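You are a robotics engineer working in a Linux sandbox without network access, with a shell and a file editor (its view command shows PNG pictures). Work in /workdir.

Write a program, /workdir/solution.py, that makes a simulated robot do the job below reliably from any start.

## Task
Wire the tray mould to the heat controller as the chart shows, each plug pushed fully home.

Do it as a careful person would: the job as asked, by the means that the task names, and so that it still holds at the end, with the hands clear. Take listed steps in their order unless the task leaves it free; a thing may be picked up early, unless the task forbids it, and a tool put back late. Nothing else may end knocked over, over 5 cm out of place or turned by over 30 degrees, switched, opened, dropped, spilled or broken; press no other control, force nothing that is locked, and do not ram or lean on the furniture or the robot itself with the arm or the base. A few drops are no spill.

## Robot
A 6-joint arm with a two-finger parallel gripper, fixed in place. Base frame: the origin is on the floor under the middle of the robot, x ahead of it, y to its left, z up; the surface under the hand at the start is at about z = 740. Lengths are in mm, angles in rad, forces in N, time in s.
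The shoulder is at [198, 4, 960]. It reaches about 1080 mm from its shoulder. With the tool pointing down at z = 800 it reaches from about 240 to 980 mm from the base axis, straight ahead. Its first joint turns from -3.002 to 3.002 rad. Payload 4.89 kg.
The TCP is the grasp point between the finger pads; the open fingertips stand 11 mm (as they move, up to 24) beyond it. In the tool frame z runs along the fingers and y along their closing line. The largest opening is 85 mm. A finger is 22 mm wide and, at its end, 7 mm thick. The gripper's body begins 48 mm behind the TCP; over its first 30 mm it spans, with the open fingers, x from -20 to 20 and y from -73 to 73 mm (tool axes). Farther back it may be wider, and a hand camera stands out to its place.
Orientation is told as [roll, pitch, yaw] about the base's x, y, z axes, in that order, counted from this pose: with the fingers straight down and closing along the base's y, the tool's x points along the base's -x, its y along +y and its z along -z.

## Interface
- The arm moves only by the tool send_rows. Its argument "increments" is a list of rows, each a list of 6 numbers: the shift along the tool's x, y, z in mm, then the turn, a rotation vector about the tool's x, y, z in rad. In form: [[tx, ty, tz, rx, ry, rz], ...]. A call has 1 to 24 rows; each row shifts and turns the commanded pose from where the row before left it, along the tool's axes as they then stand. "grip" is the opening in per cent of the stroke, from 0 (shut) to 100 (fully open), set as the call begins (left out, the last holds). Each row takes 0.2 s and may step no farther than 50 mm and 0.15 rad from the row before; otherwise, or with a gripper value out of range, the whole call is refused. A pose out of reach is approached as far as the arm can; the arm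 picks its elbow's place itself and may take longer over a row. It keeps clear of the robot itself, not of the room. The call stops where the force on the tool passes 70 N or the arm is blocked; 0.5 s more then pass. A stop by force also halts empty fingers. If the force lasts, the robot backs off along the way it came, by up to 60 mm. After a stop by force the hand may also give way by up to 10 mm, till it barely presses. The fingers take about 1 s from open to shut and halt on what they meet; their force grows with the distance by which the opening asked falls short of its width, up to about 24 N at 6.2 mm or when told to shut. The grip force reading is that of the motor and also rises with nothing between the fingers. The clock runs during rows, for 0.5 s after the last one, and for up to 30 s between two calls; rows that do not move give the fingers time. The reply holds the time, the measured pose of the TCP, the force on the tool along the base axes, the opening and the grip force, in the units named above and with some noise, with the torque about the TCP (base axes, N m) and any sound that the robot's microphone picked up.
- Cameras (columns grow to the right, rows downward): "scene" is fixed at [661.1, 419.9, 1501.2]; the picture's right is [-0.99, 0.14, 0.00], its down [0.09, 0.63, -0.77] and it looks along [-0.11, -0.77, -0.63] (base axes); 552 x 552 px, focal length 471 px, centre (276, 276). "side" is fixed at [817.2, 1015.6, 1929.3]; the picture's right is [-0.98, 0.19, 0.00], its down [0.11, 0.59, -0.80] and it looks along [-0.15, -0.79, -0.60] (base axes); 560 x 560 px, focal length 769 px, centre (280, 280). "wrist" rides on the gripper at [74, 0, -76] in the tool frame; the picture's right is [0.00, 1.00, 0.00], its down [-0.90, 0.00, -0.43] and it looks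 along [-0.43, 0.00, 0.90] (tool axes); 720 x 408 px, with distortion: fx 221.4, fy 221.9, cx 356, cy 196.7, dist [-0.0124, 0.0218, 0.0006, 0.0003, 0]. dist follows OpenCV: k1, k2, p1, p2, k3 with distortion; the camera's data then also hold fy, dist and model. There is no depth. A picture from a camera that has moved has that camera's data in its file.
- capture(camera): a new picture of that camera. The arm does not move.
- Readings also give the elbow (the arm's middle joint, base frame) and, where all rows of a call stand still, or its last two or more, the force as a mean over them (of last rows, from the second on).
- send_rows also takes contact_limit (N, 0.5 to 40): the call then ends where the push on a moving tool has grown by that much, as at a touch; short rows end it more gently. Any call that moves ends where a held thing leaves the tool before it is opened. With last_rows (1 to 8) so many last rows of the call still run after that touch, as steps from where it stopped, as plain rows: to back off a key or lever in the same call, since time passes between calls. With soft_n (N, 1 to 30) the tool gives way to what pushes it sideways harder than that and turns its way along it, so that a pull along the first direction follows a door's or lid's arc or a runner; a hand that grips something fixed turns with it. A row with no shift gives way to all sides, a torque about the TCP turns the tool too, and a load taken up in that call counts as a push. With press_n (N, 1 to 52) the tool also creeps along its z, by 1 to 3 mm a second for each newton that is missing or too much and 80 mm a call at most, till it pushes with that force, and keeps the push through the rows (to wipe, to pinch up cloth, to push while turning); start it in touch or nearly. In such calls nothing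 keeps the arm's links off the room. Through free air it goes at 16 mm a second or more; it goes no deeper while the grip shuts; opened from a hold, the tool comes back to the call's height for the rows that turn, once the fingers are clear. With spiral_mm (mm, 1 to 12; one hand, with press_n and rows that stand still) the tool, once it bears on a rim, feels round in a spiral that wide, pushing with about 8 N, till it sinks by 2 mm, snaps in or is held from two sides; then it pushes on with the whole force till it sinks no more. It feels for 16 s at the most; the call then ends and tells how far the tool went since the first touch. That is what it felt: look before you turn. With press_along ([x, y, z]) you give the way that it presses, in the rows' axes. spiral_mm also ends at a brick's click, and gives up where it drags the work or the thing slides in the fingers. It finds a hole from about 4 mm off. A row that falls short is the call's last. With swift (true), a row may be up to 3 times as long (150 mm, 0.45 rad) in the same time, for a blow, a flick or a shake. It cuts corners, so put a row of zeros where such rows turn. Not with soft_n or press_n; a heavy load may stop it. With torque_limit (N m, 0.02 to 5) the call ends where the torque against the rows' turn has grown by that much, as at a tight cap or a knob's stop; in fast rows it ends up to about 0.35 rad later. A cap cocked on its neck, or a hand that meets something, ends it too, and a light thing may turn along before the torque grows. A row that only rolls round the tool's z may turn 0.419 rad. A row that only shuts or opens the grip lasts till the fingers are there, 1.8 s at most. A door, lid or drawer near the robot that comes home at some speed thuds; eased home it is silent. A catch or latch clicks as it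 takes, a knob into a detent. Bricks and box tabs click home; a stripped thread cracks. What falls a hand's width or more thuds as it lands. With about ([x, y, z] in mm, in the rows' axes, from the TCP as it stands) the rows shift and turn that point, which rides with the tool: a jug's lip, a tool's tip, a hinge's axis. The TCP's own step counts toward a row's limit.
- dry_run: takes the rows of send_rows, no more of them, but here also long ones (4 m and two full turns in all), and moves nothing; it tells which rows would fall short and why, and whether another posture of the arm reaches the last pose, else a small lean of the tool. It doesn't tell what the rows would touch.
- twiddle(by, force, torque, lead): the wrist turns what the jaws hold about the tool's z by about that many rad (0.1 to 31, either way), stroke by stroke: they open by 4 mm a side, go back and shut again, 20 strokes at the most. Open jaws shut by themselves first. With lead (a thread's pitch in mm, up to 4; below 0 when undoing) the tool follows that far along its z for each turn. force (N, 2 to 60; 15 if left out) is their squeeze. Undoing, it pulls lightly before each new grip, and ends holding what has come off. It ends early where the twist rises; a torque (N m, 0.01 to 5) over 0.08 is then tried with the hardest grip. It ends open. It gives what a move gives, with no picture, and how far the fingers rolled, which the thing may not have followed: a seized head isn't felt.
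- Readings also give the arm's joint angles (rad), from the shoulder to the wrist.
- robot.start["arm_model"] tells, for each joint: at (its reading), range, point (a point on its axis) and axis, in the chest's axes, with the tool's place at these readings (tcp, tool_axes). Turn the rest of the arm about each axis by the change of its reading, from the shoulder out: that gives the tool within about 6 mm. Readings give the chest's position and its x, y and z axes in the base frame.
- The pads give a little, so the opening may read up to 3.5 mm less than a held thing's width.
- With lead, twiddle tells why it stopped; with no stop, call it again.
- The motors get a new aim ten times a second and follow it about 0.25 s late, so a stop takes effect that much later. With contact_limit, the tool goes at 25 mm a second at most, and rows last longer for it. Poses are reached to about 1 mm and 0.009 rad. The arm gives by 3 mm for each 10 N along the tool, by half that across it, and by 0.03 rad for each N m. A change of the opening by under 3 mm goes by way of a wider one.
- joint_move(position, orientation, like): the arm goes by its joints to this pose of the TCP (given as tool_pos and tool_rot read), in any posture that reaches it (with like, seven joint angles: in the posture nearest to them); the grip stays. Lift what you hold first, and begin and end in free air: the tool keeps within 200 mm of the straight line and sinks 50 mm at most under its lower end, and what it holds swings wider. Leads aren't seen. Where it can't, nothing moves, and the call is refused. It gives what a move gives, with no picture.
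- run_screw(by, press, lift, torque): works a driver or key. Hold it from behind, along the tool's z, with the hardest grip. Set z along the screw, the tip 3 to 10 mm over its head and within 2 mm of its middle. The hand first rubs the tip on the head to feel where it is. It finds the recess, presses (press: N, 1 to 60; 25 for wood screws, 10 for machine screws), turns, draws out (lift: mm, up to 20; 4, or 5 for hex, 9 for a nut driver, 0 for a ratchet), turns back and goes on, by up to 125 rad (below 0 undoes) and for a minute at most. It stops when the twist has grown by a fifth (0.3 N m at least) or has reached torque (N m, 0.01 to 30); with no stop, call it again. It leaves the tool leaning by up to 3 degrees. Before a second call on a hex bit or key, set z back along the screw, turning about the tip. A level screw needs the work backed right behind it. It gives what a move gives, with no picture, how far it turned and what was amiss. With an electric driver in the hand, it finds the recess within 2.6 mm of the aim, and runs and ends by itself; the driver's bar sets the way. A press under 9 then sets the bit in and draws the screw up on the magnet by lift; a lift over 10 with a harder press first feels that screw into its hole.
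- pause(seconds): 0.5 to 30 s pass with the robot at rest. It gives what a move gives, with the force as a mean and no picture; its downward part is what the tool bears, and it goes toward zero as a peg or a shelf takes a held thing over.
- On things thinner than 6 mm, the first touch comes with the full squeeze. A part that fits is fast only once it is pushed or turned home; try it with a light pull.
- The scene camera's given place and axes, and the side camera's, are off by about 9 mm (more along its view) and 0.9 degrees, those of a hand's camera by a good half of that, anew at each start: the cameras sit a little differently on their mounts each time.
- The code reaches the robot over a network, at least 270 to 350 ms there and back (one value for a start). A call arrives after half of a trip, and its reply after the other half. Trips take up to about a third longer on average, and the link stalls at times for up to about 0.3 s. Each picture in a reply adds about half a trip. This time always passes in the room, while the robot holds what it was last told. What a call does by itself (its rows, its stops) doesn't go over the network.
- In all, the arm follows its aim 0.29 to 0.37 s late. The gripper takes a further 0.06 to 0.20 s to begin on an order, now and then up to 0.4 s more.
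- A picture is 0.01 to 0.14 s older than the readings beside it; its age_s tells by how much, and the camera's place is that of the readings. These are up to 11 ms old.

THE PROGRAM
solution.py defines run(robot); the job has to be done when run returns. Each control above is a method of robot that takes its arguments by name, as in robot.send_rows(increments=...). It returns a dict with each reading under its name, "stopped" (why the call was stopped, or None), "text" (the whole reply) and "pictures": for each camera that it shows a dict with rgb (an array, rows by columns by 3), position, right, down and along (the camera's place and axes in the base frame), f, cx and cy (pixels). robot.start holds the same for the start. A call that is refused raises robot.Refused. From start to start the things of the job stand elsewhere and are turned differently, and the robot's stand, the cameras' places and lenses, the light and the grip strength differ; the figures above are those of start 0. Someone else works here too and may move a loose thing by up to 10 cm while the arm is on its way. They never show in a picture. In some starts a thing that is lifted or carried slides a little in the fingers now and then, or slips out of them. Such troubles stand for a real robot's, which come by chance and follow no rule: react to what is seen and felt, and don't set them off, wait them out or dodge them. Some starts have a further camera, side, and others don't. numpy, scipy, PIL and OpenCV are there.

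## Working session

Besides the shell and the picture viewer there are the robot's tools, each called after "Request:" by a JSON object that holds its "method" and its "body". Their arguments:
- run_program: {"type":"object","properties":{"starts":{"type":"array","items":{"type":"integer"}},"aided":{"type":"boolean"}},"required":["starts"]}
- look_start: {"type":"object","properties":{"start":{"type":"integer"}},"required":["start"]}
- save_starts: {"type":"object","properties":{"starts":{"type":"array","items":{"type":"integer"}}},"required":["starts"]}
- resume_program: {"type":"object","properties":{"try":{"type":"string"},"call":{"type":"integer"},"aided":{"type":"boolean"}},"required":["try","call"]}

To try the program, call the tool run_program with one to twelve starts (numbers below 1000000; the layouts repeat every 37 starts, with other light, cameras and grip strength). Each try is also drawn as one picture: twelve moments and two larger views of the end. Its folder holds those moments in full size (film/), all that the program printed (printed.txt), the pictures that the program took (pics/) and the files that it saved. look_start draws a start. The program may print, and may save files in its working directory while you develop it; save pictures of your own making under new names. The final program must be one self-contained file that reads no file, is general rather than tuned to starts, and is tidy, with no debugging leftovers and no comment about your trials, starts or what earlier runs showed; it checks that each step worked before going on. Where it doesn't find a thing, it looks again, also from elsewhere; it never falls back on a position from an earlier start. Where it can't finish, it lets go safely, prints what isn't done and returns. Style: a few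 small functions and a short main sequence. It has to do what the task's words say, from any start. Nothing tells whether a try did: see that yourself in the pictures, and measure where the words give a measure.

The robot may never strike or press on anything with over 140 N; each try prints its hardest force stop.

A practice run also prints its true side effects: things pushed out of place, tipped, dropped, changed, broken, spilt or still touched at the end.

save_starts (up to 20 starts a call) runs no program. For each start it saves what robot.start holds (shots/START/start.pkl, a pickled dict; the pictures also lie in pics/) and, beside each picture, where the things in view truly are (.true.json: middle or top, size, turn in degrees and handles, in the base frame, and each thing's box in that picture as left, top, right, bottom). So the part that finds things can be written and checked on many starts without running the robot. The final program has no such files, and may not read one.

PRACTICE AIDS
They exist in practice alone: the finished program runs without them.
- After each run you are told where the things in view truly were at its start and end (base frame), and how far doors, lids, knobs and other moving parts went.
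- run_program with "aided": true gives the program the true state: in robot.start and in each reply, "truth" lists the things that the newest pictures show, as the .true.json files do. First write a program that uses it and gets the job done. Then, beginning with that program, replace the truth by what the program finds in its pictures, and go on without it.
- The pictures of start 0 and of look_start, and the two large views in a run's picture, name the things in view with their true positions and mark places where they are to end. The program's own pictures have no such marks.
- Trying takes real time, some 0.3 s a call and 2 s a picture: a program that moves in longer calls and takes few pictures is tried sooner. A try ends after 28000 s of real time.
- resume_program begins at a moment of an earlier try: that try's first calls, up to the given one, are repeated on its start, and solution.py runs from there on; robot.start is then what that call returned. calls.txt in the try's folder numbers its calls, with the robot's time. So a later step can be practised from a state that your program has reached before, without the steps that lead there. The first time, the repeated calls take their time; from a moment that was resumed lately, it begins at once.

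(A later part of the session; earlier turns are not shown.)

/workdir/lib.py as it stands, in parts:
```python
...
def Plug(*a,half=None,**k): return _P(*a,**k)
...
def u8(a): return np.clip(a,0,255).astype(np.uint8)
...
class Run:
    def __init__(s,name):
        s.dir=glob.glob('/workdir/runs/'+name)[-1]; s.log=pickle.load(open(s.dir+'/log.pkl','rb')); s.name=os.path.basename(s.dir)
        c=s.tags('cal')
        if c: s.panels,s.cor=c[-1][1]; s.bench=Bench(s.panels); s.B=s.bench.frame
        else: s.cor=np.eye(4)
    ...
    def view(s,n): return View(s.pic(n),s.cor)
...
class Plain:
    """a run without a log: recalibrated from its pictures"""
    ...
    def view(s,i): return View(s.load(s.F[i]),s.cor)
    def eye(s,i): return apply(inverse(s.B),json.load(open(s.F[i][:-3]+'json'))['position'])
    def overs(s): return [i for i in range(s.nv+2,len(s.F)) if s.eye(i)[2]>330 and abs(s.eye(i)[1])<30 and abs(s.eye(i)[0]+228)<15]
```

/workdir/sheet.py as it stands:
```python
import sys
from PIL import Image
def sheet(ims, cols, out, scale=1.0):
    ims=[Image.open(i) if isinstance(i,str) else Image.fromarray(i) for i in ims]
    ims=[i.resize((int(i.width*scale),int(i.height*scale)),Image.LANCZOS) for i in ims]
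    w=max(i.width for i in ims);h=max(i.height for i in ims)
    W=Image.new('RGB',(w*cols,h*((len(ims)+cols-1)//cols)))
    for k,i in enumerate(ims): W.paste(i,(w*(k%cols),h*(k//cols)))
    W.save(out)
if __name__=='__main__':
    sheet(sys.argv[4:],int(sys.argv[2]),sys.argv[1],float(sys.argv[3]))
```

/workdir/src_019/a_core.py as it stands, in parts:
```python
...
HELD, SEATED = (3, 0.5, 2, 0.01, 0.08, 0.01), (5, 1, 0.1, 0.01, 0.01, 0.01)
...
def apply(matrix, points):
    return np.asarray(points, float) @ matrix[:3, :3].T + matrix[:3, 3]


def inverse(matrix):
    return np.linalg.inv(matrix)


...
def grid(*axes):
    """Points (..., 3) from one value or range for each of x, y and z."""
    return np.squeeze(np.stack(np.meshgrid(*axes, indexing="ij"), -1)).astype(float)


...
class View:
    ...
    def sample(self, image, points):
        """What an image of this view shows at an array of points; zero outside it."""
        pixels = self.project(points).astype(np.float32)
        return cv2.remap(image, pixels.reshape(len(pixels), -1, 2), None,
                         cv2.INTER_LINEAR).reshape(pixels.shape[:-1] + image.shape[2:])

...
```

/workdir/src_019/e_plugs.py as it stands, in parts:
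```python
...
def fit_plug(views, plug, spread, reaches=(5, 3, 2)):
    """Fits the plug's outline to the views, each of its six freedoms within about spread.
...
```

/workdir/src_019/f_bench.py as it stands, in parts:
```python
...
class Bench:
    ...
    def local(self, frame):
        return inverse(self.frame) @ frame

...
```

Request:
{"method": "run_program", "body": {"starts": [159,161,162,163,164,165,166,167,168,171,172,175]}}

```text
start 159: the program ran to its end; ended at 795 s after 440 calls; force stops 0; side effects: none; picture: runs/021_start159/film.png
truly, at the start (base frame, mm): heater lead middle [535.0, -184.0, 744.0]; heater plug middle [725.0, 14.0, 749.0], turned -44.0 degrees; heater plug middle [345.0, -382.0, 749.0], turned 136.0 degrees; sensor lead middle [598.0, -185.0, 743.0]; sensor plug middle [792.0, 8.0, 746.0], turned -45.0 degrees; sensor plug middle [404.0, -379.0, 746.0], turned 135.0 degrees; heater lead middle [569.0, -281.0, 744.0]; heater plug middle [750.0, -76.0, 749.0], turned -41.0 degrees; heater plug middle [387.0, -487.0, 749.0], turned 139.0 degrees; sensor lead middle [653.0, -241.0, 743.0]; sensor plug middle [847.0, -47.0, 746.0], turned -45.0 degrees; sensor plug middle [460.0, -434.0, 746.0], turned 135.0 degrees; heater lead middle [598.0, -339.0, 744.0]; heater plug middle [794.0, -147.0, 749.0], turned -46.0 degrees; heater plug middle [402.0, -531.0, 749.0], turned 134.0 degrees; sensor lead middle [699.0, -322.0, 743.0]
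truly, at the end (base frame, mm): heater lead middle [638.0, -214.0, 760.0]; heater plug middle [785.0, -268.0, 782.0], turned -135.0 degrees; heater plug middle [695.0, -358.0, 782.0], turned -135.0 degrees; sensor lead middle [580.0, -279.0, 758.0]; sensor plug middle [754.0, -298.0, 782.0], turned -135.0 degrees; sensor plug middle [601.0, -451.0, 782.0], turned -135.0 degrees; heater lead middle [704.0, -188.0, 760.0]; heater plug middle [910.0, -143.0, 782.0], turned -135.0 degrees; heater plug middle [664.0, -389.0, 782.0], turned -135.0 degrees; sensor lead middle [606.0, -303.0, 763.0]; sensor plug middle [816.0, -236.0, 782.0], turned -135.0 degrees; sensor plug middle [539.0, -513.0, 782.0], turned -135.0 degrees; heater lead middle [649.0, -232.0, 756.0]; heater plug middle [847.0, -205.0, 782.0], turned -135.0 degrees; heater plug middle [633.0, -420.0, 782.0], turned -135.0 degrees; sensor lead middle [672.0, -275.0, 762.0]
Looking again, since a plug slipped from the fingers.
All six leads are wired as the chart shows.

start 161: the program ran to its end; ended at 836 s after 459 calls; force stops 0; side effects: none; picture: runs/021_start161/film.png
truly, at the start (base frame, mm): heater lead middle [426.0, -277.0, 744.0]; heater plug middle [620.0, -82.0, 749.0], turned -45.0 degrees; heater plug middle [232.0, -471.0, 749.0], turned 135.0 degrees; sensor lead middle [492.0, -292.0, 743.0]; sensor plug middle [686.0, -98.0, 746.0], turned -45.0 degrees; sensor plug middle [298.0, -485.0, 746.0], turned 135.0 degrees; heater lead middle [505.0, -336.0, 744.0]; heater plug middle [699.0, -143.0, 749.0], turned -45.0 degrees; heater plug middle [307.0, -527.0, 749.0], turned 133.0 degrees; sensor lead middle [500.0, -449.0, 743.0]; sensor plug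 middle [660.0, -226.0, 746.0], turned -37.0 degrees; sensor plug middle [344.0, -674.0, 746.0], turned 152.0 degrees; heater lead middle [463.0, -444.0, 745.0]; heater plug middle [682.0, -278.0, 749.0], turned -54.0 degrees; heater plug middle [237.0, -598.0, 749.0], turned 114.0 degrees; sensor lead middle [602.0, -424.0, 743.0]
truly, at the end (base frame, mm): heater lead middle [530.0, -322.0, 760.0]; heater plug middle [679.0, -374.0, 782.0], turned -135.0 degrees; heater plug middle [588.0, -464.0, 783.0], turned -135.0 degrees; sensor lead middle [475.0, -384.0, 758.0]; sensor plug middle [648.0, -404.0, 782.0], turned -135.0 degrees; sensor plug middle [495.0, -557.0, 782.0], turned -135.0 degrees; heater lead middle [598.0, -294.0, 759.0]; heater plug middle [804.0, -249.0, 782.0], turned -135.0 degrees; heater plug middle [557.0, -495.0, 782.0], turned -135.0 degrees; sensor lead middle [512.0, -405.0, 757.0]; sensor plug middle [710.0, -342.0, 782.0], turned -135.0 degrees; sensor plug middle [433.0, -619.0, 782.0], turned -135.0 degrees; heater lead middle [536.0, -353.0, 758.0]; heater plug middle [741.0, -312.0, 782.0], turned -135.0 degrees; heater plug middle [526.0, -527.0, 782.0], turned -135.0 degrees; sensor lead middle [567.0, -384.0, 757.0]
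All six leads are wired as the chart shows.

start 162: the program ran to its end; ended at 755 s after 396 calls; force stops 0; side effects: none; picture: runs/021_start162/film.png
truly, at the start (base frame, mm): heater lead middle [563.0, 95.0, 744.0]; heater plug middle [565.0, 369.0, 749.0], turned -1.0 degrees; heater plug middle [560.0, -180.0, 749.0], turned 179.0 degrees; sensor lead middle [599.0, 196.0, 743.0]; sensor plug middle [612.0, 470.0, 746.0], turned -3.0 degrees; sensor plug middle [586.0, -78.0, 746.0], turned 177.0 degrees; heater lead middle [617.0, 56.0, 744.0]; heater plug middle [631.0, 330.0, 749.0], turned -3.0 degrees; heater plug middle [604.0, -218.0, 749.0], turned 177.0 degrees; sensor lead middle [682.0, 142.0, 743.0]; sensor plug middle [682.0, 416.0, 746.0], turned 0.0 degrees; sensor plug middle [682.0, -132.0, 746.0], turned -180.0 degrees; heater lead middle [710.0, 64.0, 744.0]; heater plug middle [716.0, 339.0, 749.0], turned -1.0 degrees; heater plug middle [704.0, -210.0, 749.0], turned 179.0 degrees; sensor lead middle [770.0, 138.0, 743.0]
truly, at the end (base frame, mm): heater lead middle [669.0, 150.0, 764.0]; heater plug middle [794.0, 304.0, 782.0], turned -90.0 degrees; heater plug middle [794.0, 0.0, 782.0], turned -90.0 degrees; sensor lead middle [657.0, 64.0, 759.0]; sensor plug middle [794.0, 173.0, 782.0], turned -90.0 degrees; sensor plug middle [794.0, -43.0, 782.0], turned -90.0 degrees; heater lead middle [653.0, 146.0, 758.0]; heater plug middle [794.0, 216.0, 782.0], turned -90.0 degrees; heater plug middle [794.0, 88.0, 782.0], turned -90.0 degrees; sensor lead middle [695.0, 70.0, 763.0]; sensor plug middle [794.0, 261.0, 782.0], turned -90.0 degrees; sensor plug middle [794.0, -131.0, 782.0],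 turned -90.0 degrees; heater lead middle [682.0, 215.0, 757.0]; heater plug middle [794.0, 392.0, 782.0], turned -90.0 degrees; heater plug middle [794.0, 44.0, 782.0], turned -90.0 degrees; sensor lead middle [722.0, 130.0, 758.0]
All six leads are wired as the chart shows.

start 163: the program ran to its end; ended at 838 s after 457 calls; force stops 0; side effects: none; picture: runs/021_start163/film.png
truly, at the start (base frame, mm): heater lead middle [486.0, -326.0, 744.0]; heater plug middle [681.0, -133.0, 749.0], turned -45.0 degrees; heater plug middle [292.0, -519.0, 749.0], turned 135.0 degrees; sensor lead middle [572.0, -283.0, 743.0]; sensor plug middle [764.0, -88.0, 746.0], turned -45.0 degrees; sensor plug middle [379.0, -477.0, 746.0], turned 135.0 degrees; heater lead middle [538.0, -414.0, 744.0]; heater plug middle [700.0, -193.0, 749.0], turned -37.0 degrees; heater plug middle [377.0, -634.0, 749.0], turned 132.0 degrees; sensor lead middle [618.0, -347.0, 744.0]; sensor plug middle [811.0, -153.0, 746.0], turned -45.0 degrees; sensor plug middle [424.0, -540.0, 746.0], turned 135.0 degrees; heater lead middle [606.0, -453.0, 744.0]; heater plug middle [768.0, -232.0, 749.0], turned -36.0 degrees; heater plug middle [445.0, -677.0, 749.0], turned 145.0 degrees; sensor lead middle [687.0, -431.0, 743.0]
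truly, at the end (base frame, mm): heater lead middle [600.0, -323.0, 760.0]; heater plug middle [750.0, -374.0, 782.0], turned -135.0 degrees; heater plug middle [659.0, -464.0, 782.0], turned -135.0 degrees; sensor lead middle [545.0, -386.0, 758.0]; sensor plug middle [718.0, -405.0, 782.0], turned -135.0 degrees; sensor plug middle [565.0, -557.0, 782.0], turned -135.0 degrees; heater lead middle [669.0, -296.0, 758.0]; heater plug middle [874.0, -249.0, 782.0], turned -135.0 degrees; heater plug middle [628.0, -495.0, 782.0], turned -135.0 degrees; sensor lead middle [571.0, -407.0, 765.0]; sensor plug middle [781.0, -342.0, 782.0], turned -135.0 degrees; sensor plug middle [503.0, -619.0, 782.0], turned -135.0 degrees; heater lead middle [609.0, -364.0, 756.0]; heater plug middle [812.0, -311.0, 782.0], turned -135.0 degrees; heater plug middle [597.0, -526.0, 781.0], turned -135.0 degrees; sensor lead middle [641.0, -380.0, 758.0]
All six leads are wired as the chart shows.

start 164: the program ran to its end; ended at 759 s after 394 calls; force stops 0; side effects: none; picture: runs/021_start164/film.png
truly, at the start (base frame, mm): heater lead middle [483.0, -305.0, 744.0]; heater plug middle [672.0, -106.0, 749.0], turned -44.0 degrees; heater plug middle [294.0, -505.0, 749.0], turned 137.0 degrees; sensor lead middle [527.0, -327.0, 743.0]; sensor plug middle [721.0, -133.0, 746.0], turned -45.0 degrees; sensor plug middle [334.0, -520.0, 746.0], turned 135.0 degrees; heater lead middle [578.0, -341.0, 744.0]; heater plug middle [773.0, -147.0, 749.0], turned -45.0 degrees; heater plug middle [384.0, -535.0, 749.0], turned 135.0 degrees; sensor lead middle [536.0, -478.0, 743.0]; sensor plug middle [697.0, -265.0, 746.0], turned -58.0 degrees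; sensor plug middle [387.0, -707.0, 746.0], turned 146.0 degrees; heater lead middle [600.0, -410.0, 745.0]; heater plug middle [789.0, -213.0, 749.0], turned -40.0 degrees; heater plug middle [409.0, -606.0, 749.0], turned 138.0 degrees; sensor lead middle [683.0, -411.0, 743.0]
truly, at the end (base frame, mm): heater lead middle [565.0, -357.0, 760.0]; heater plug middle [714.0, -409.0, 782.0], turned -135.0 degrees; heater plug middle [624.0, -500.0, 782.0], turned -135.0 degrees; sensor lead middle [510.0, -420.0, 759.0]; sensor plug middle [683.0, -440.0, 782.0], turned -135.0 degrees; sensor plug middle [530.0, -593.0, 782.0], turned -135.0 degrees; heater lead middle [634.0, -330.0, 759.0]; heater plug middle [839.0, -285.0, 782.0], turned -135.0 degrees; heater plug middle [593.0, -531.0, 782.0], turned -135.0 degrees; sensor lead middle [540.0, -440.0, 760.0]; sensor plug middle [745.0, -378.0, 782.0], turned -135.0 degrees; sensor plug middle [468.0, -655.0, 782.0], turned -135.0 degrees; heater lead middle [582.0, -385.0, 756.0]; heater plug middle [777.0, -347.0, 782.0], turned -135.0 degrees; heater plug middle [562.0, -562.0, 782.0], turned -135.0 degrees; sensor lead middle [599.0, -416.0, 767.0]
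All six leads are wired as the chart shows.

start 165: the program ran to its end; ended at 806 s after 416 calls; force stops 0; side effects: none; picture: runs/021_start165/film.png
truly, at the start (base frame, mm): heater lead middle [511.0, -345.0, 744.0]; heater plug middle [696.0, -143.0, 749.0], turned -42.0 degrees; heater plug middle [326.0, -548.0, 749.0], turned 138.0 degrees; sensor lead middle [482.0, -527.0, 743.0]; sensor plug middle [626.0, -294.0, 746.0], turned -32.0 degrees; sensor plug middle [337.0, -759.0, 746.0], turned 144.0 degrees; heater lead middle [629.0, -409.0, 746.0]; heater plug middle [857.0, -257.0, 749.0], turned -55.0 degrees; heater plug middle [402.0, -564.0, 749.0], turned 127.0 degrees; sensor lead middle [583.0, -453.0, 743.0]; sensor plug middle [777.0, -259.0, 746.0], turned -43.0 degrees; sensor plug middle [387.0, -644.0, 746.0], turned 132.0 degrees; heater lead middle [529.0, -509.0, 746.0]; heater plug middle [709.0, -313.0, 751.0], turned -30.0 degrees; heater plug middle [314.0, -674.0, 749.0], turned 133.0 degrees; sensor lead middle [615.0, -550.0, 743.0]
truly, at the end (base frame, mm): heater lead middle [567.0, -426.0, 759.0]; heater plug middle [715.0, -480.0, 782.0], turned -135.0 degrees; heater plug middle [624.0, -570.0, 782.0], turned -135.0 degrees; sensor lead middle [511.0, -491.0, 756.0]; sensor plug middle [683.0, -510.0, 782.0], turned -135.0 degrees; sensor plug middle [530.0, -663.0, 782.0], turned -135.0 degrees; heater lead middle [633.0, -418.0, 760.0]; heater plug middle [839.0, -355.0, 782.0], turned -135.0 degrees; heater plug middle [593.0, -601.0, 782.0], turned -135.0 degrees; sensor lead middle [557.0, -511.0, 762.0]; sensor plug middle [745.0, -448.0, 782.0], turned -135.0 degrees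; sensor plug middle [468.0, -725.0, 782.0], turned -135.0 degrees; heater lead middle [572.0, -459.0, 760.0]; heater plug middle [777.0, -418.0, 782.0], turned -135.0 degrees; heater plug middle [562.0, -632.0, 782.0], turned -135.0 degrees; sensor lead middle [604.0, -490.0, 756.0]
All six leads are wired as the chart shows.

start 166: the program ran to its end; ended at 856 s after 447 calls; force stops 0; side effects: none; picture: runs/021_start166/film.png
truly, at the start (base frame, mm): heater lead middle [557.0, -154.0, 744.0]; heater plug middle [759.0, 31.0, 749.0], turned -48.0 degrees; heater plug middle [354.0, -340.0, 749.0], turned 132.0 degrees; sensor lead middle [598.0, -186.0, 743.0]; sensor plug middle [792.0, 8.0, 746.0], turned -45.0 degrees; sensor plug middle [404.0, -379.0, 746.0], turned 135.0 degrees; heater lead middle [512.0, -219.0, 744.0]; heater plug middle [715.0, -34.0, 749.0], turned -48.0 degrees; heater plug middle [310.0, -405.0, 749.0], turned 132.0 degrees; sensor lead middle [681.0, -196.0, 743.0]; sensor plug middle [874.0, 0.0, 746.0], turned -45.0 degrees; sensor plug middle [489.0, -390.0, 746.0], turned 135.0 degrees; heater lead middle [747.0, -270.0, 745.0]; heater plug middle [932.0, -67.0, 749.0], turned -46.0 degrees; heater plug middle [573.0, -482.0, 749.0], turned 142.0 degrees; sensor lead middle [648.0, -382.0, 743.0]
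truly, at the end (base frame, mm): heater lead middle [638.0, -214.0, 758.0]; heater plug middle [785.0, -268.0, 782.0], turned -135.0 degrees; heater plug middle [695.0, -358.0, 782.0], turned -135.0 degrees; sensor lead middle [572.0, -288.0, 758.0]; sensor plug middle [753.0, -298.0, 782.0], turned -135.0 degrees; sensor plug middle [601.0, -451.0, 782.0], turned -135.0 degrees; heater lead middle [703.0, -187.0, 765.0]; heater plug middle [910.0, -143.0, 782.0], turned -135.0 degrees; heater plug middle [663.0, -389.0, 782.0], turned -135.0 degrees; sensor lead middle [607.0, -303.0, 761.0]; sensor plug middle [816.0, -236.0, 782.0], turned -135.0 degrees; sensor plug middle [538.0, -513.0, 781.0], turned -135.0 degrees; heater lead middle [652.0, -227.0, 756.0]; heater plug middle [847.0, -206.0, 782.0], turned -135.0 degrees; heater plug middle [632.0, -420.0, 782.0], turned -135.0 degrees; sensor lead middle [671.0, -276.0, 762.0]
All six leads are wired as the chart shows.

start 167: the program ran to its end; ended at 747 s after 394 calls; force stops 0; side effects: none; picture: runs/021_start167/film.png
truly, at the start (base frame, mm): heater lead middle [399.0, -237.0, 744.0]; heater plug middle [591.0, -41.0, 749.0], turned -44.0 degrees; heater plug middle [208.0, -434.0, 749.0], turned 136.0 degrees; sensor lead middle [456.0, -247.0, 743.0]; sensor plug middle [654.0, -58.0, 746.0], turned -44.0 degrees; sensor plug middle [249.0, -427.0, 746.0], turned 133.0 degrees; heater lead middle [397.0, -341.0, 744.0]; heater plug middle [605.0, -161.0, 749.0], turned -49.0 degrees; heater plug middle [190.0, -521.0, 749.0], turned 132.0 degrees; sensor lead middle [512.0, -311.0, 743.0]; sensor plug middle [706.0, -117.0, 746.0], turned -45.0 degrees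; sensor plug middle [315.0, -502.0, 746.0], turned 132.0 degrees; heater lead middle [470.0, -404.0, 744.0]; heater plug middle [675.0, -222.0, 749.0], turned -50.0 degrees; heater plug middle [259.0, -578.0, 749.0], turned 121.0 degrees; sensor lead middle [593.0, -357.0, 743.0]
truly, at the end (base frame, mm): heater lead middle [562.0, -257.0, 765.0]; heater plug middle [768.0, -214.0, 782.0], turned -135.0 degrees; heater plug middle [522.0, -460.0, 782.0], turned -135.0 degrees; sensor lead middle [442.0, -346.0, 759.0]; sensor plug middle [612.0, -369.0, 782.0], turned -135.0 degrees; sensor plug middle [460.0, -522.0, 782.0], turned -135.0 degrees; heater lead middle [508.0, -298.0, 758.0]; heater plug middle [706.0, -276.0, 782.0], turned -135.0 degrees; heater plug middle [491.0, -491.0, 782.0], turned -135.0 degrees; sensor lead middle [468.0, -376.0, 757.0]; sensor plug middle [675.0, -307.0, 782.0], turned -135.0 degrees; sensor plug middle [397.0, -584.0, 782.0], turned -135.0 degrees; heater lead middle [500.0, -283.0, 758.0]; heater plug middle [644.0, -338.0, 782.0], turned -135.0 degrees; heater plug middle [553.0, -429.0, 782.0], turned -135.0 degrees; sensor lead middle [532.0, -348.0, 757.0]
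All six leads are wired as the chart shows.

start 168: the program ran to its end; ended at 711 s after 379 calls; force stops 0; side effects: none; picture: runs/021_start168/film.png
truly, at the start (base frame, mm): heater lead middle [429.0, -247.0, 744.0]; heater plug middle [620.0, -50.0, 749.0], turned -44.0 degrees; heater plug middle [239.0, -445.0, 749.0], turned 136.0 degrees; sensor lead middle [388.0, -335.0, 743.0]; sensor plug middle [567.0, -127.0, 746.0], turned -40.0 degrees; sensor plug middle [213.0, -546.0, 746.0], turned 137.0 degrees; heater lead middle [472.0, -276.0, 744.0]; heater plug middle [664.0, -79.0, 749.0], turned -46.0 degrees; heater plug middle [271.0, -462.0, 749.0], turned 129.0 degrees; sensor lead middle [510.0, -313.0, 743.0]; sensor plug middle [705.0, -120.0, 746.0], turned -45.0 degrees; sensor plug middle [315.0, -505.0, 746.0], turned 135.0 degrees; heater lead middle [531.0, -349.0, 744.0]; heater plug middle [724.0, -153.0, 749.0], turned -45.0 degrees; heater plug middle [338.0, -544.0, 749.0], turned 135.0 degrees; sensor lead middle [588.0, -355.0, 743.0]
truly, at the end (base frame, mm): heater lead middle [562.0, -256.0, 764.0]; heater plug middle [768.0, -214.0, 781.0], turned -135.0 degrees; heater plug middle [522.0, -460.0, 782.0], turned -135.0 degrees; sensor lead middle [433.0, -356.0, 759.0]; sensor plug middle [612.0, -369.0, 782.0], turned -135.0 degrees; sensor plug middle [459.0, -522.0, 782.0], turned -135.0 degrees; heater lead middle [507.0, -299.0, 762.0]; heater plug middle [706.0, -276.0, 782.0], turned -135.0 degrees; heater plug middle [491.0, -491.0, 782.0], turned -135.0 degrees; sensor lead middle [469.0, -376.0, 757.0]; sensor plug middle [675.0, -307.0, 782.0], turned -135.0 degrees; sensor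 plug middle [397.0, -584.0, 782.0], turned -135.0 degrees; heater lead middle [503.0, -284.0, 757.0]; heater plug middle [644.0, -338.0, 782.0], turned -135.0 degrees; heater plug middle [553.0, -429.0, 782.0], turned -135.0 degrees; sensor lead middle [532.0, -347.0, 757.0]
All six leads are wired as the chart shows.

start 171: the program ran to its end; ended at 813 s after 433 calls; force stops 0; side effects: none; picture: runs/021_start171/film.png
truly, at the start (base frame, mm): heater lead middle [476.0, -392.0, 744.0]; heater plug middle [669.0, -197.0, 749.0], turned -45.0 degrees; heater plug middle [283.0, -587.0, 749.0], turned 135.0 degrees; sensor lead middle [563.0, -362.0, 743.0]; sensor plug middle [757.0, -168.0, 746.0], turned -45.0 degrees; sensor plug middle [369.0, -556.0, 746.0], turned 135.0 degrees; heater lead middle [555.0, -506.0, 745.0]; heater plug middle [707.0, -277.0, 749.0], turned -36.0 degrees; heater plug middle [397.0, -730.0, 749.0], turned 146.0 degrees; sensor lead middle [618.0, -417.0, 743.0]; sensor plug middle [812.0, -224.0, 746.0], turned -45.0 degrees; sensor plug middle [424.0, -611.0, 746.0], turned 135.0 degrees; heater lead middle [666.0, -452.0, 744.0]; heater plug middle [863.0, -262.0, 749.0], turned -46.0 degrees; heater plug middle [483.0, -656.0, 749.0], turned 144.0 degrees; sensor lead middle [620.0, -550.0, 743.0]
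truly, at the end (base frame, mm): heater lead middle [603.0, -390.0, 760.0]; heater plug middle [750.0, -445.0, 782.0], turned -135.0 degrees; heater plug middle [659.0, -535.0, 782.0], turned -135.0 degrees; sensor lead middle [547.0, -454.0, 758.0]; sensor plug middle [718.0, -475.0, 782.0], turned -135.0 degrees; sensor plug middle [566.0, -628.0, 782.0], turned -135.0 degrees; heater lead middle [669.0, -365.0, 758.0]; heater plug middle [874.0, -320.0, 782.0], turned -135.0 degrees; heater plug middle [628.0, -566.0, 782.0], turned -135.0 degrees; sensor lead middle [634.0, -447.0, 761.0]; sensor plug middle [843.0, -351.0, 782.0], turned -135.0 degrees; sensor plug middle [534.0, -659.0, 782.0], turned -135.0 degrees; heater lead middle [610.0, -432.0, 759.0]; heater plug middle [812.0, -382.0, 782.0], turned -136.0 degrees; heater plug middle [597.0, -597.0, 782.0], turned -135.0 degrees; sensor lead middle [575.0, -485.0, 756.0]
All six leads are wired as the chart shows.

start 172: the program ran to its end; ended at 891 s after 458 calls; force stops 0; side effects: none; picture: runs/021_start172/film.png
truly, at the start (base frame, mm): heater lead middle [437.0, -367.0, 744.0]; heater plug middle [634.0, -180.0, 749.0], turned -60.0 degrees; heater plug middle [251.0, -569.0, 749.0], turned 135.0 degrees; sensor lead middle [411.0, -453.0, 743.0]; sensor plug middle [605.0, -260.0, 746.0], turned -44.0 degrees; sensor plug middle [226.0, -654.0, 746.0], turned 138.0 degrees; heater lead middle [607.0, -369.0, 745.0]; heater plug middle [827.0, -206.0, 749.0], turned -56.0 degrees; heater plug middle [383.0, -527.0, 749.0], turned 126.0 degrees; sensor lead middle [547.0, -417.0, 743.0]; sensor plug middle [741.0, -223.0, 746.0], turned -45.0 degrees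; sensor plug middle [354.0, -611.0, 746.0], turned 135.0 degrees; heater lead middle [546.0, -478.0, 744.0]; heater plug middle [740.0, -284.0, 749.0], turned -47.0 degrees; heater plug middle [353.0, -673.0, 749.0], turned 135.0 degrees; sensor lead middle [614.0, -481.0, 743.0]
truly, at the end (base frame, mm): heater lead middle [533.0, -389.0, 760.0]; heater plug middle [679.0, -444.0, 783.0], turned -135.0 degrees; heater plug middle [589.0, -535.0, 782.0], turned -135.0 degrees; sensor lead middle [469.0, -461.0, 758.0]; sensor plug middle [648.0, -475.0, 782.0], turned -135.0 degrees; sensor plug middle [495.0, -628.0, 782.0], turned -135.0 degrees; heater lead middle [598.0, -380.0, 759.0]; heater plug middle [804.0, -320.0, 782.0], turned -135.0 degrees; heater plug middle [558.0, -566.0, 782.0], turned -135.0 degrees; sensor lead middle [521.0, -476.0, 759.0]; sensor plug middle [710.0, -413.0, 782.0], turned -135.0 degrees; sensor plug middle [433.0, -690.0, 782.0], turned -135.0 degrees; heater lead middle [536.0, -423.0, 758.0]; heater plug middle [741.0, -382.0, 782.0], turned -135.0 degrees; heater plug middle [526.0, -597.0, 781.0], turned -135.0 degrees; sensor lead middle [568.0, -454.0, 756.0]
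Looking again, since a plug slipped from the fingers.
Looking again, since a plug slipped from the fingers.
All six leads are wired as the chart shows.

start 175: the program ran to its end; ended at 750 s after 408 calls; force stops 0; side effects: none; picture: runs/021_start175/film.png
truly, at the start (base frame, mm): heater lead middle [628.0, -265.0, 744.0]; heater plug middle [830.0, -79.0, 749.0], turned -53.0 degrees; heater plug middle [435.0, -460.0, 749.0], turned 134.0 degrees; sensor lead middle [573.0, -387.0, 743.0]; sensor plug middle [751.0, -179.0, 746.0], turned -42.0 degrees; sensor plug middle [396.0, -597.0, 746.0], turned 140.0 degrees; heater lead middle [647.0, -348.0, 744.0]; heater plug middle [829.0, -143.0, 749.0], turned -42.0 degrees; heater plug middle [465.0, -554.0, 749.0], turned 138.0 degrees; sensor lead middle [748.0, -332.0, 743.0]; sensor plug middle [910.0, -112.0, 746.0], turned -42.0 degrees; sensor plug middle [601.0, -563.0, 748.0], turned 145.0 degrees; heater lead middle [600.0, -412.0, 746.0]; heater plug middle [788.0, -215.0, 749.0], turned -53.0 degrees; heater plug middle [428.0, -627.0, 749.0], turned 137.0 degrees; sensor lead middle [716.0, -456.0, 743.0]
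truly, at the end (base frame, mm): heater lead middle [676.0, -317.0, 759.0]; heater plug middle [821.0, -374.0, 782.0], turned -135.0 degrees; heater plug middle [730.0, -464.0, 782.0], turned -135.0 degrees; sensor lead middle [615.0, -386.0, 758.0]; sensor plug middle [789.0, -404.0, 782.0], turned -135.0 degrees; sensor plug middle [637.0, -557.0, 782.0], turned -135.0 degrees; heater lead middle [738.0, -296.0, 761.0]; heater plug middle [945.0, -249.0, 782.0], turned -135.0 degrees; heater plug middle [699.0, -495.0, 782.0], turned -135.0 degrees; sensor lead middle [646.0, -411.0, 757.0]; sensor plug middle [851.0, -342.0, 782.0], turned -135.0 degrees; sensor plug middle [574.0, -619.0, 782.0], turned -135.0 degrees; heater lead middle [685.0, -335.0, 758.0]; heater plug middle [883.0, -311.0, 782.0], turned -135.0 degrees; heater plug middle [668.0, -526.0, 782.0], turned -135.0 degrees; sensor lead middle [709.0, -383.0, 756.0]
All six leads are wired as the chart shows.
```

```bash
cd /workdir && cat > t32.py <<'E'
from lib import *
from multiprocessing import Pool
def one(d):
    r=Plain(os.path.basename(d));i=r.overs()[-1];v=r.view(i)
    top=grid(np.arange(-260,30,1.5),np.arange(-330,330,1.5),42)
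    im=u8(v.sample(v.rgb,apply(r.B,top))*150/np.percentile(v.rgb,70)).copy()
    cv2.putText(im,r.name[9:],(2,14),0,.5,(255,255,0))
    out=[]
    for s in r.bench.mould+r.bench.controller:
        J=[j for j in range(i+1,len(r.F)) if abs(r.eye(j)[1]-r.bench.local(s.frame)[1,3])<12 and r.eye(j)[2]>170]
        if not J: out.append('?');continue
        w=r.view(J[-1]);p=fit_plug([w],Plug(s.kind,s.frame,socket=s,close_view=w),SEATED,(9,5,3,2))
        out.append('%.1f'%(inverse(s.frame)@p.frame)[0,3])
    return im,r.name+' extra pics %d  '%(len(r.F)-i-13)+' '.join(out)
D=sorted(glob.glob('/workdir/runs/'+sys.argv[1]))
with Pool(4) as P: R=P.map(one,D)
print('\n'.join(t for _,t in R));sheet([i for i,_ in R],3,'v/end.png')
E
python t32.py '021_*'
```

```text
021_start159 extra pics 1  -0.0 0.0 -0.4 0.2 -0.1 -0.9 -0.1 0.2 -0.3 -0.3 0.0 -0.1
021_start161 extra pics 1  0.1 0.4 -0.2 0.2 -0.2 0.3 -0.6 -0.1 -0.3 0.2 0.0 -0.0
021_start162 extra pics 0  0.4 0.4 0.1 0.6 0.2 0.8 0.3 0.5 0.6 0.6 0.5 0.8
021_start163 extra pics 0  0.4 0.2 -0.2 0.4 0.0 0.3 0.6 0.5 -0.3 0.3 0.3 0.1
021_start164 extra pics 0  0.3 0.6 -0.2 0.3 -0.1 0.5 0.3 0.7 0.1 0.6 0.4 0.4
021_start165 extra pics 0  0.2 0.4 0.1 0.2 -0.3 0.1 0.3 0.1 -0.1 0.3 0.5 0.1
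021_start166 extra pics 0  0.2 0.5 -0.0 0.3 -0.0 0.3 0.3 0.2 0.3 0.3 0.2 0.0
021_start167 extra pics 0  -0.0 0.3 -0.2 0.2 -0.1 0.6 0.4 0.3 0.3 0.3 0.3 0.4
021_start168 extra pics 0  -0.2 0.2 -0.2 0.3 -0.0 0.0 -0.0 -0.1 0.0 0.4 0.2 0.4
021_start171 extra pics 1  0.2 0.2 -0.5 0.1 -0.2 0.4 0.2 -0.1 0.0 0.3 0.6 0.4
021_start172 extra pics 1  -0.1 0.2 0.2 0.5 -0.5 0.6 0.0 0.0 -0.4 0.6 -0.0 0.6
021_start175 extra pics 0  0.1 0.0 -0.1 0.4 -0.0 0.4 0.0 -0.3 -0.2 0.0 0.1 0.1
```

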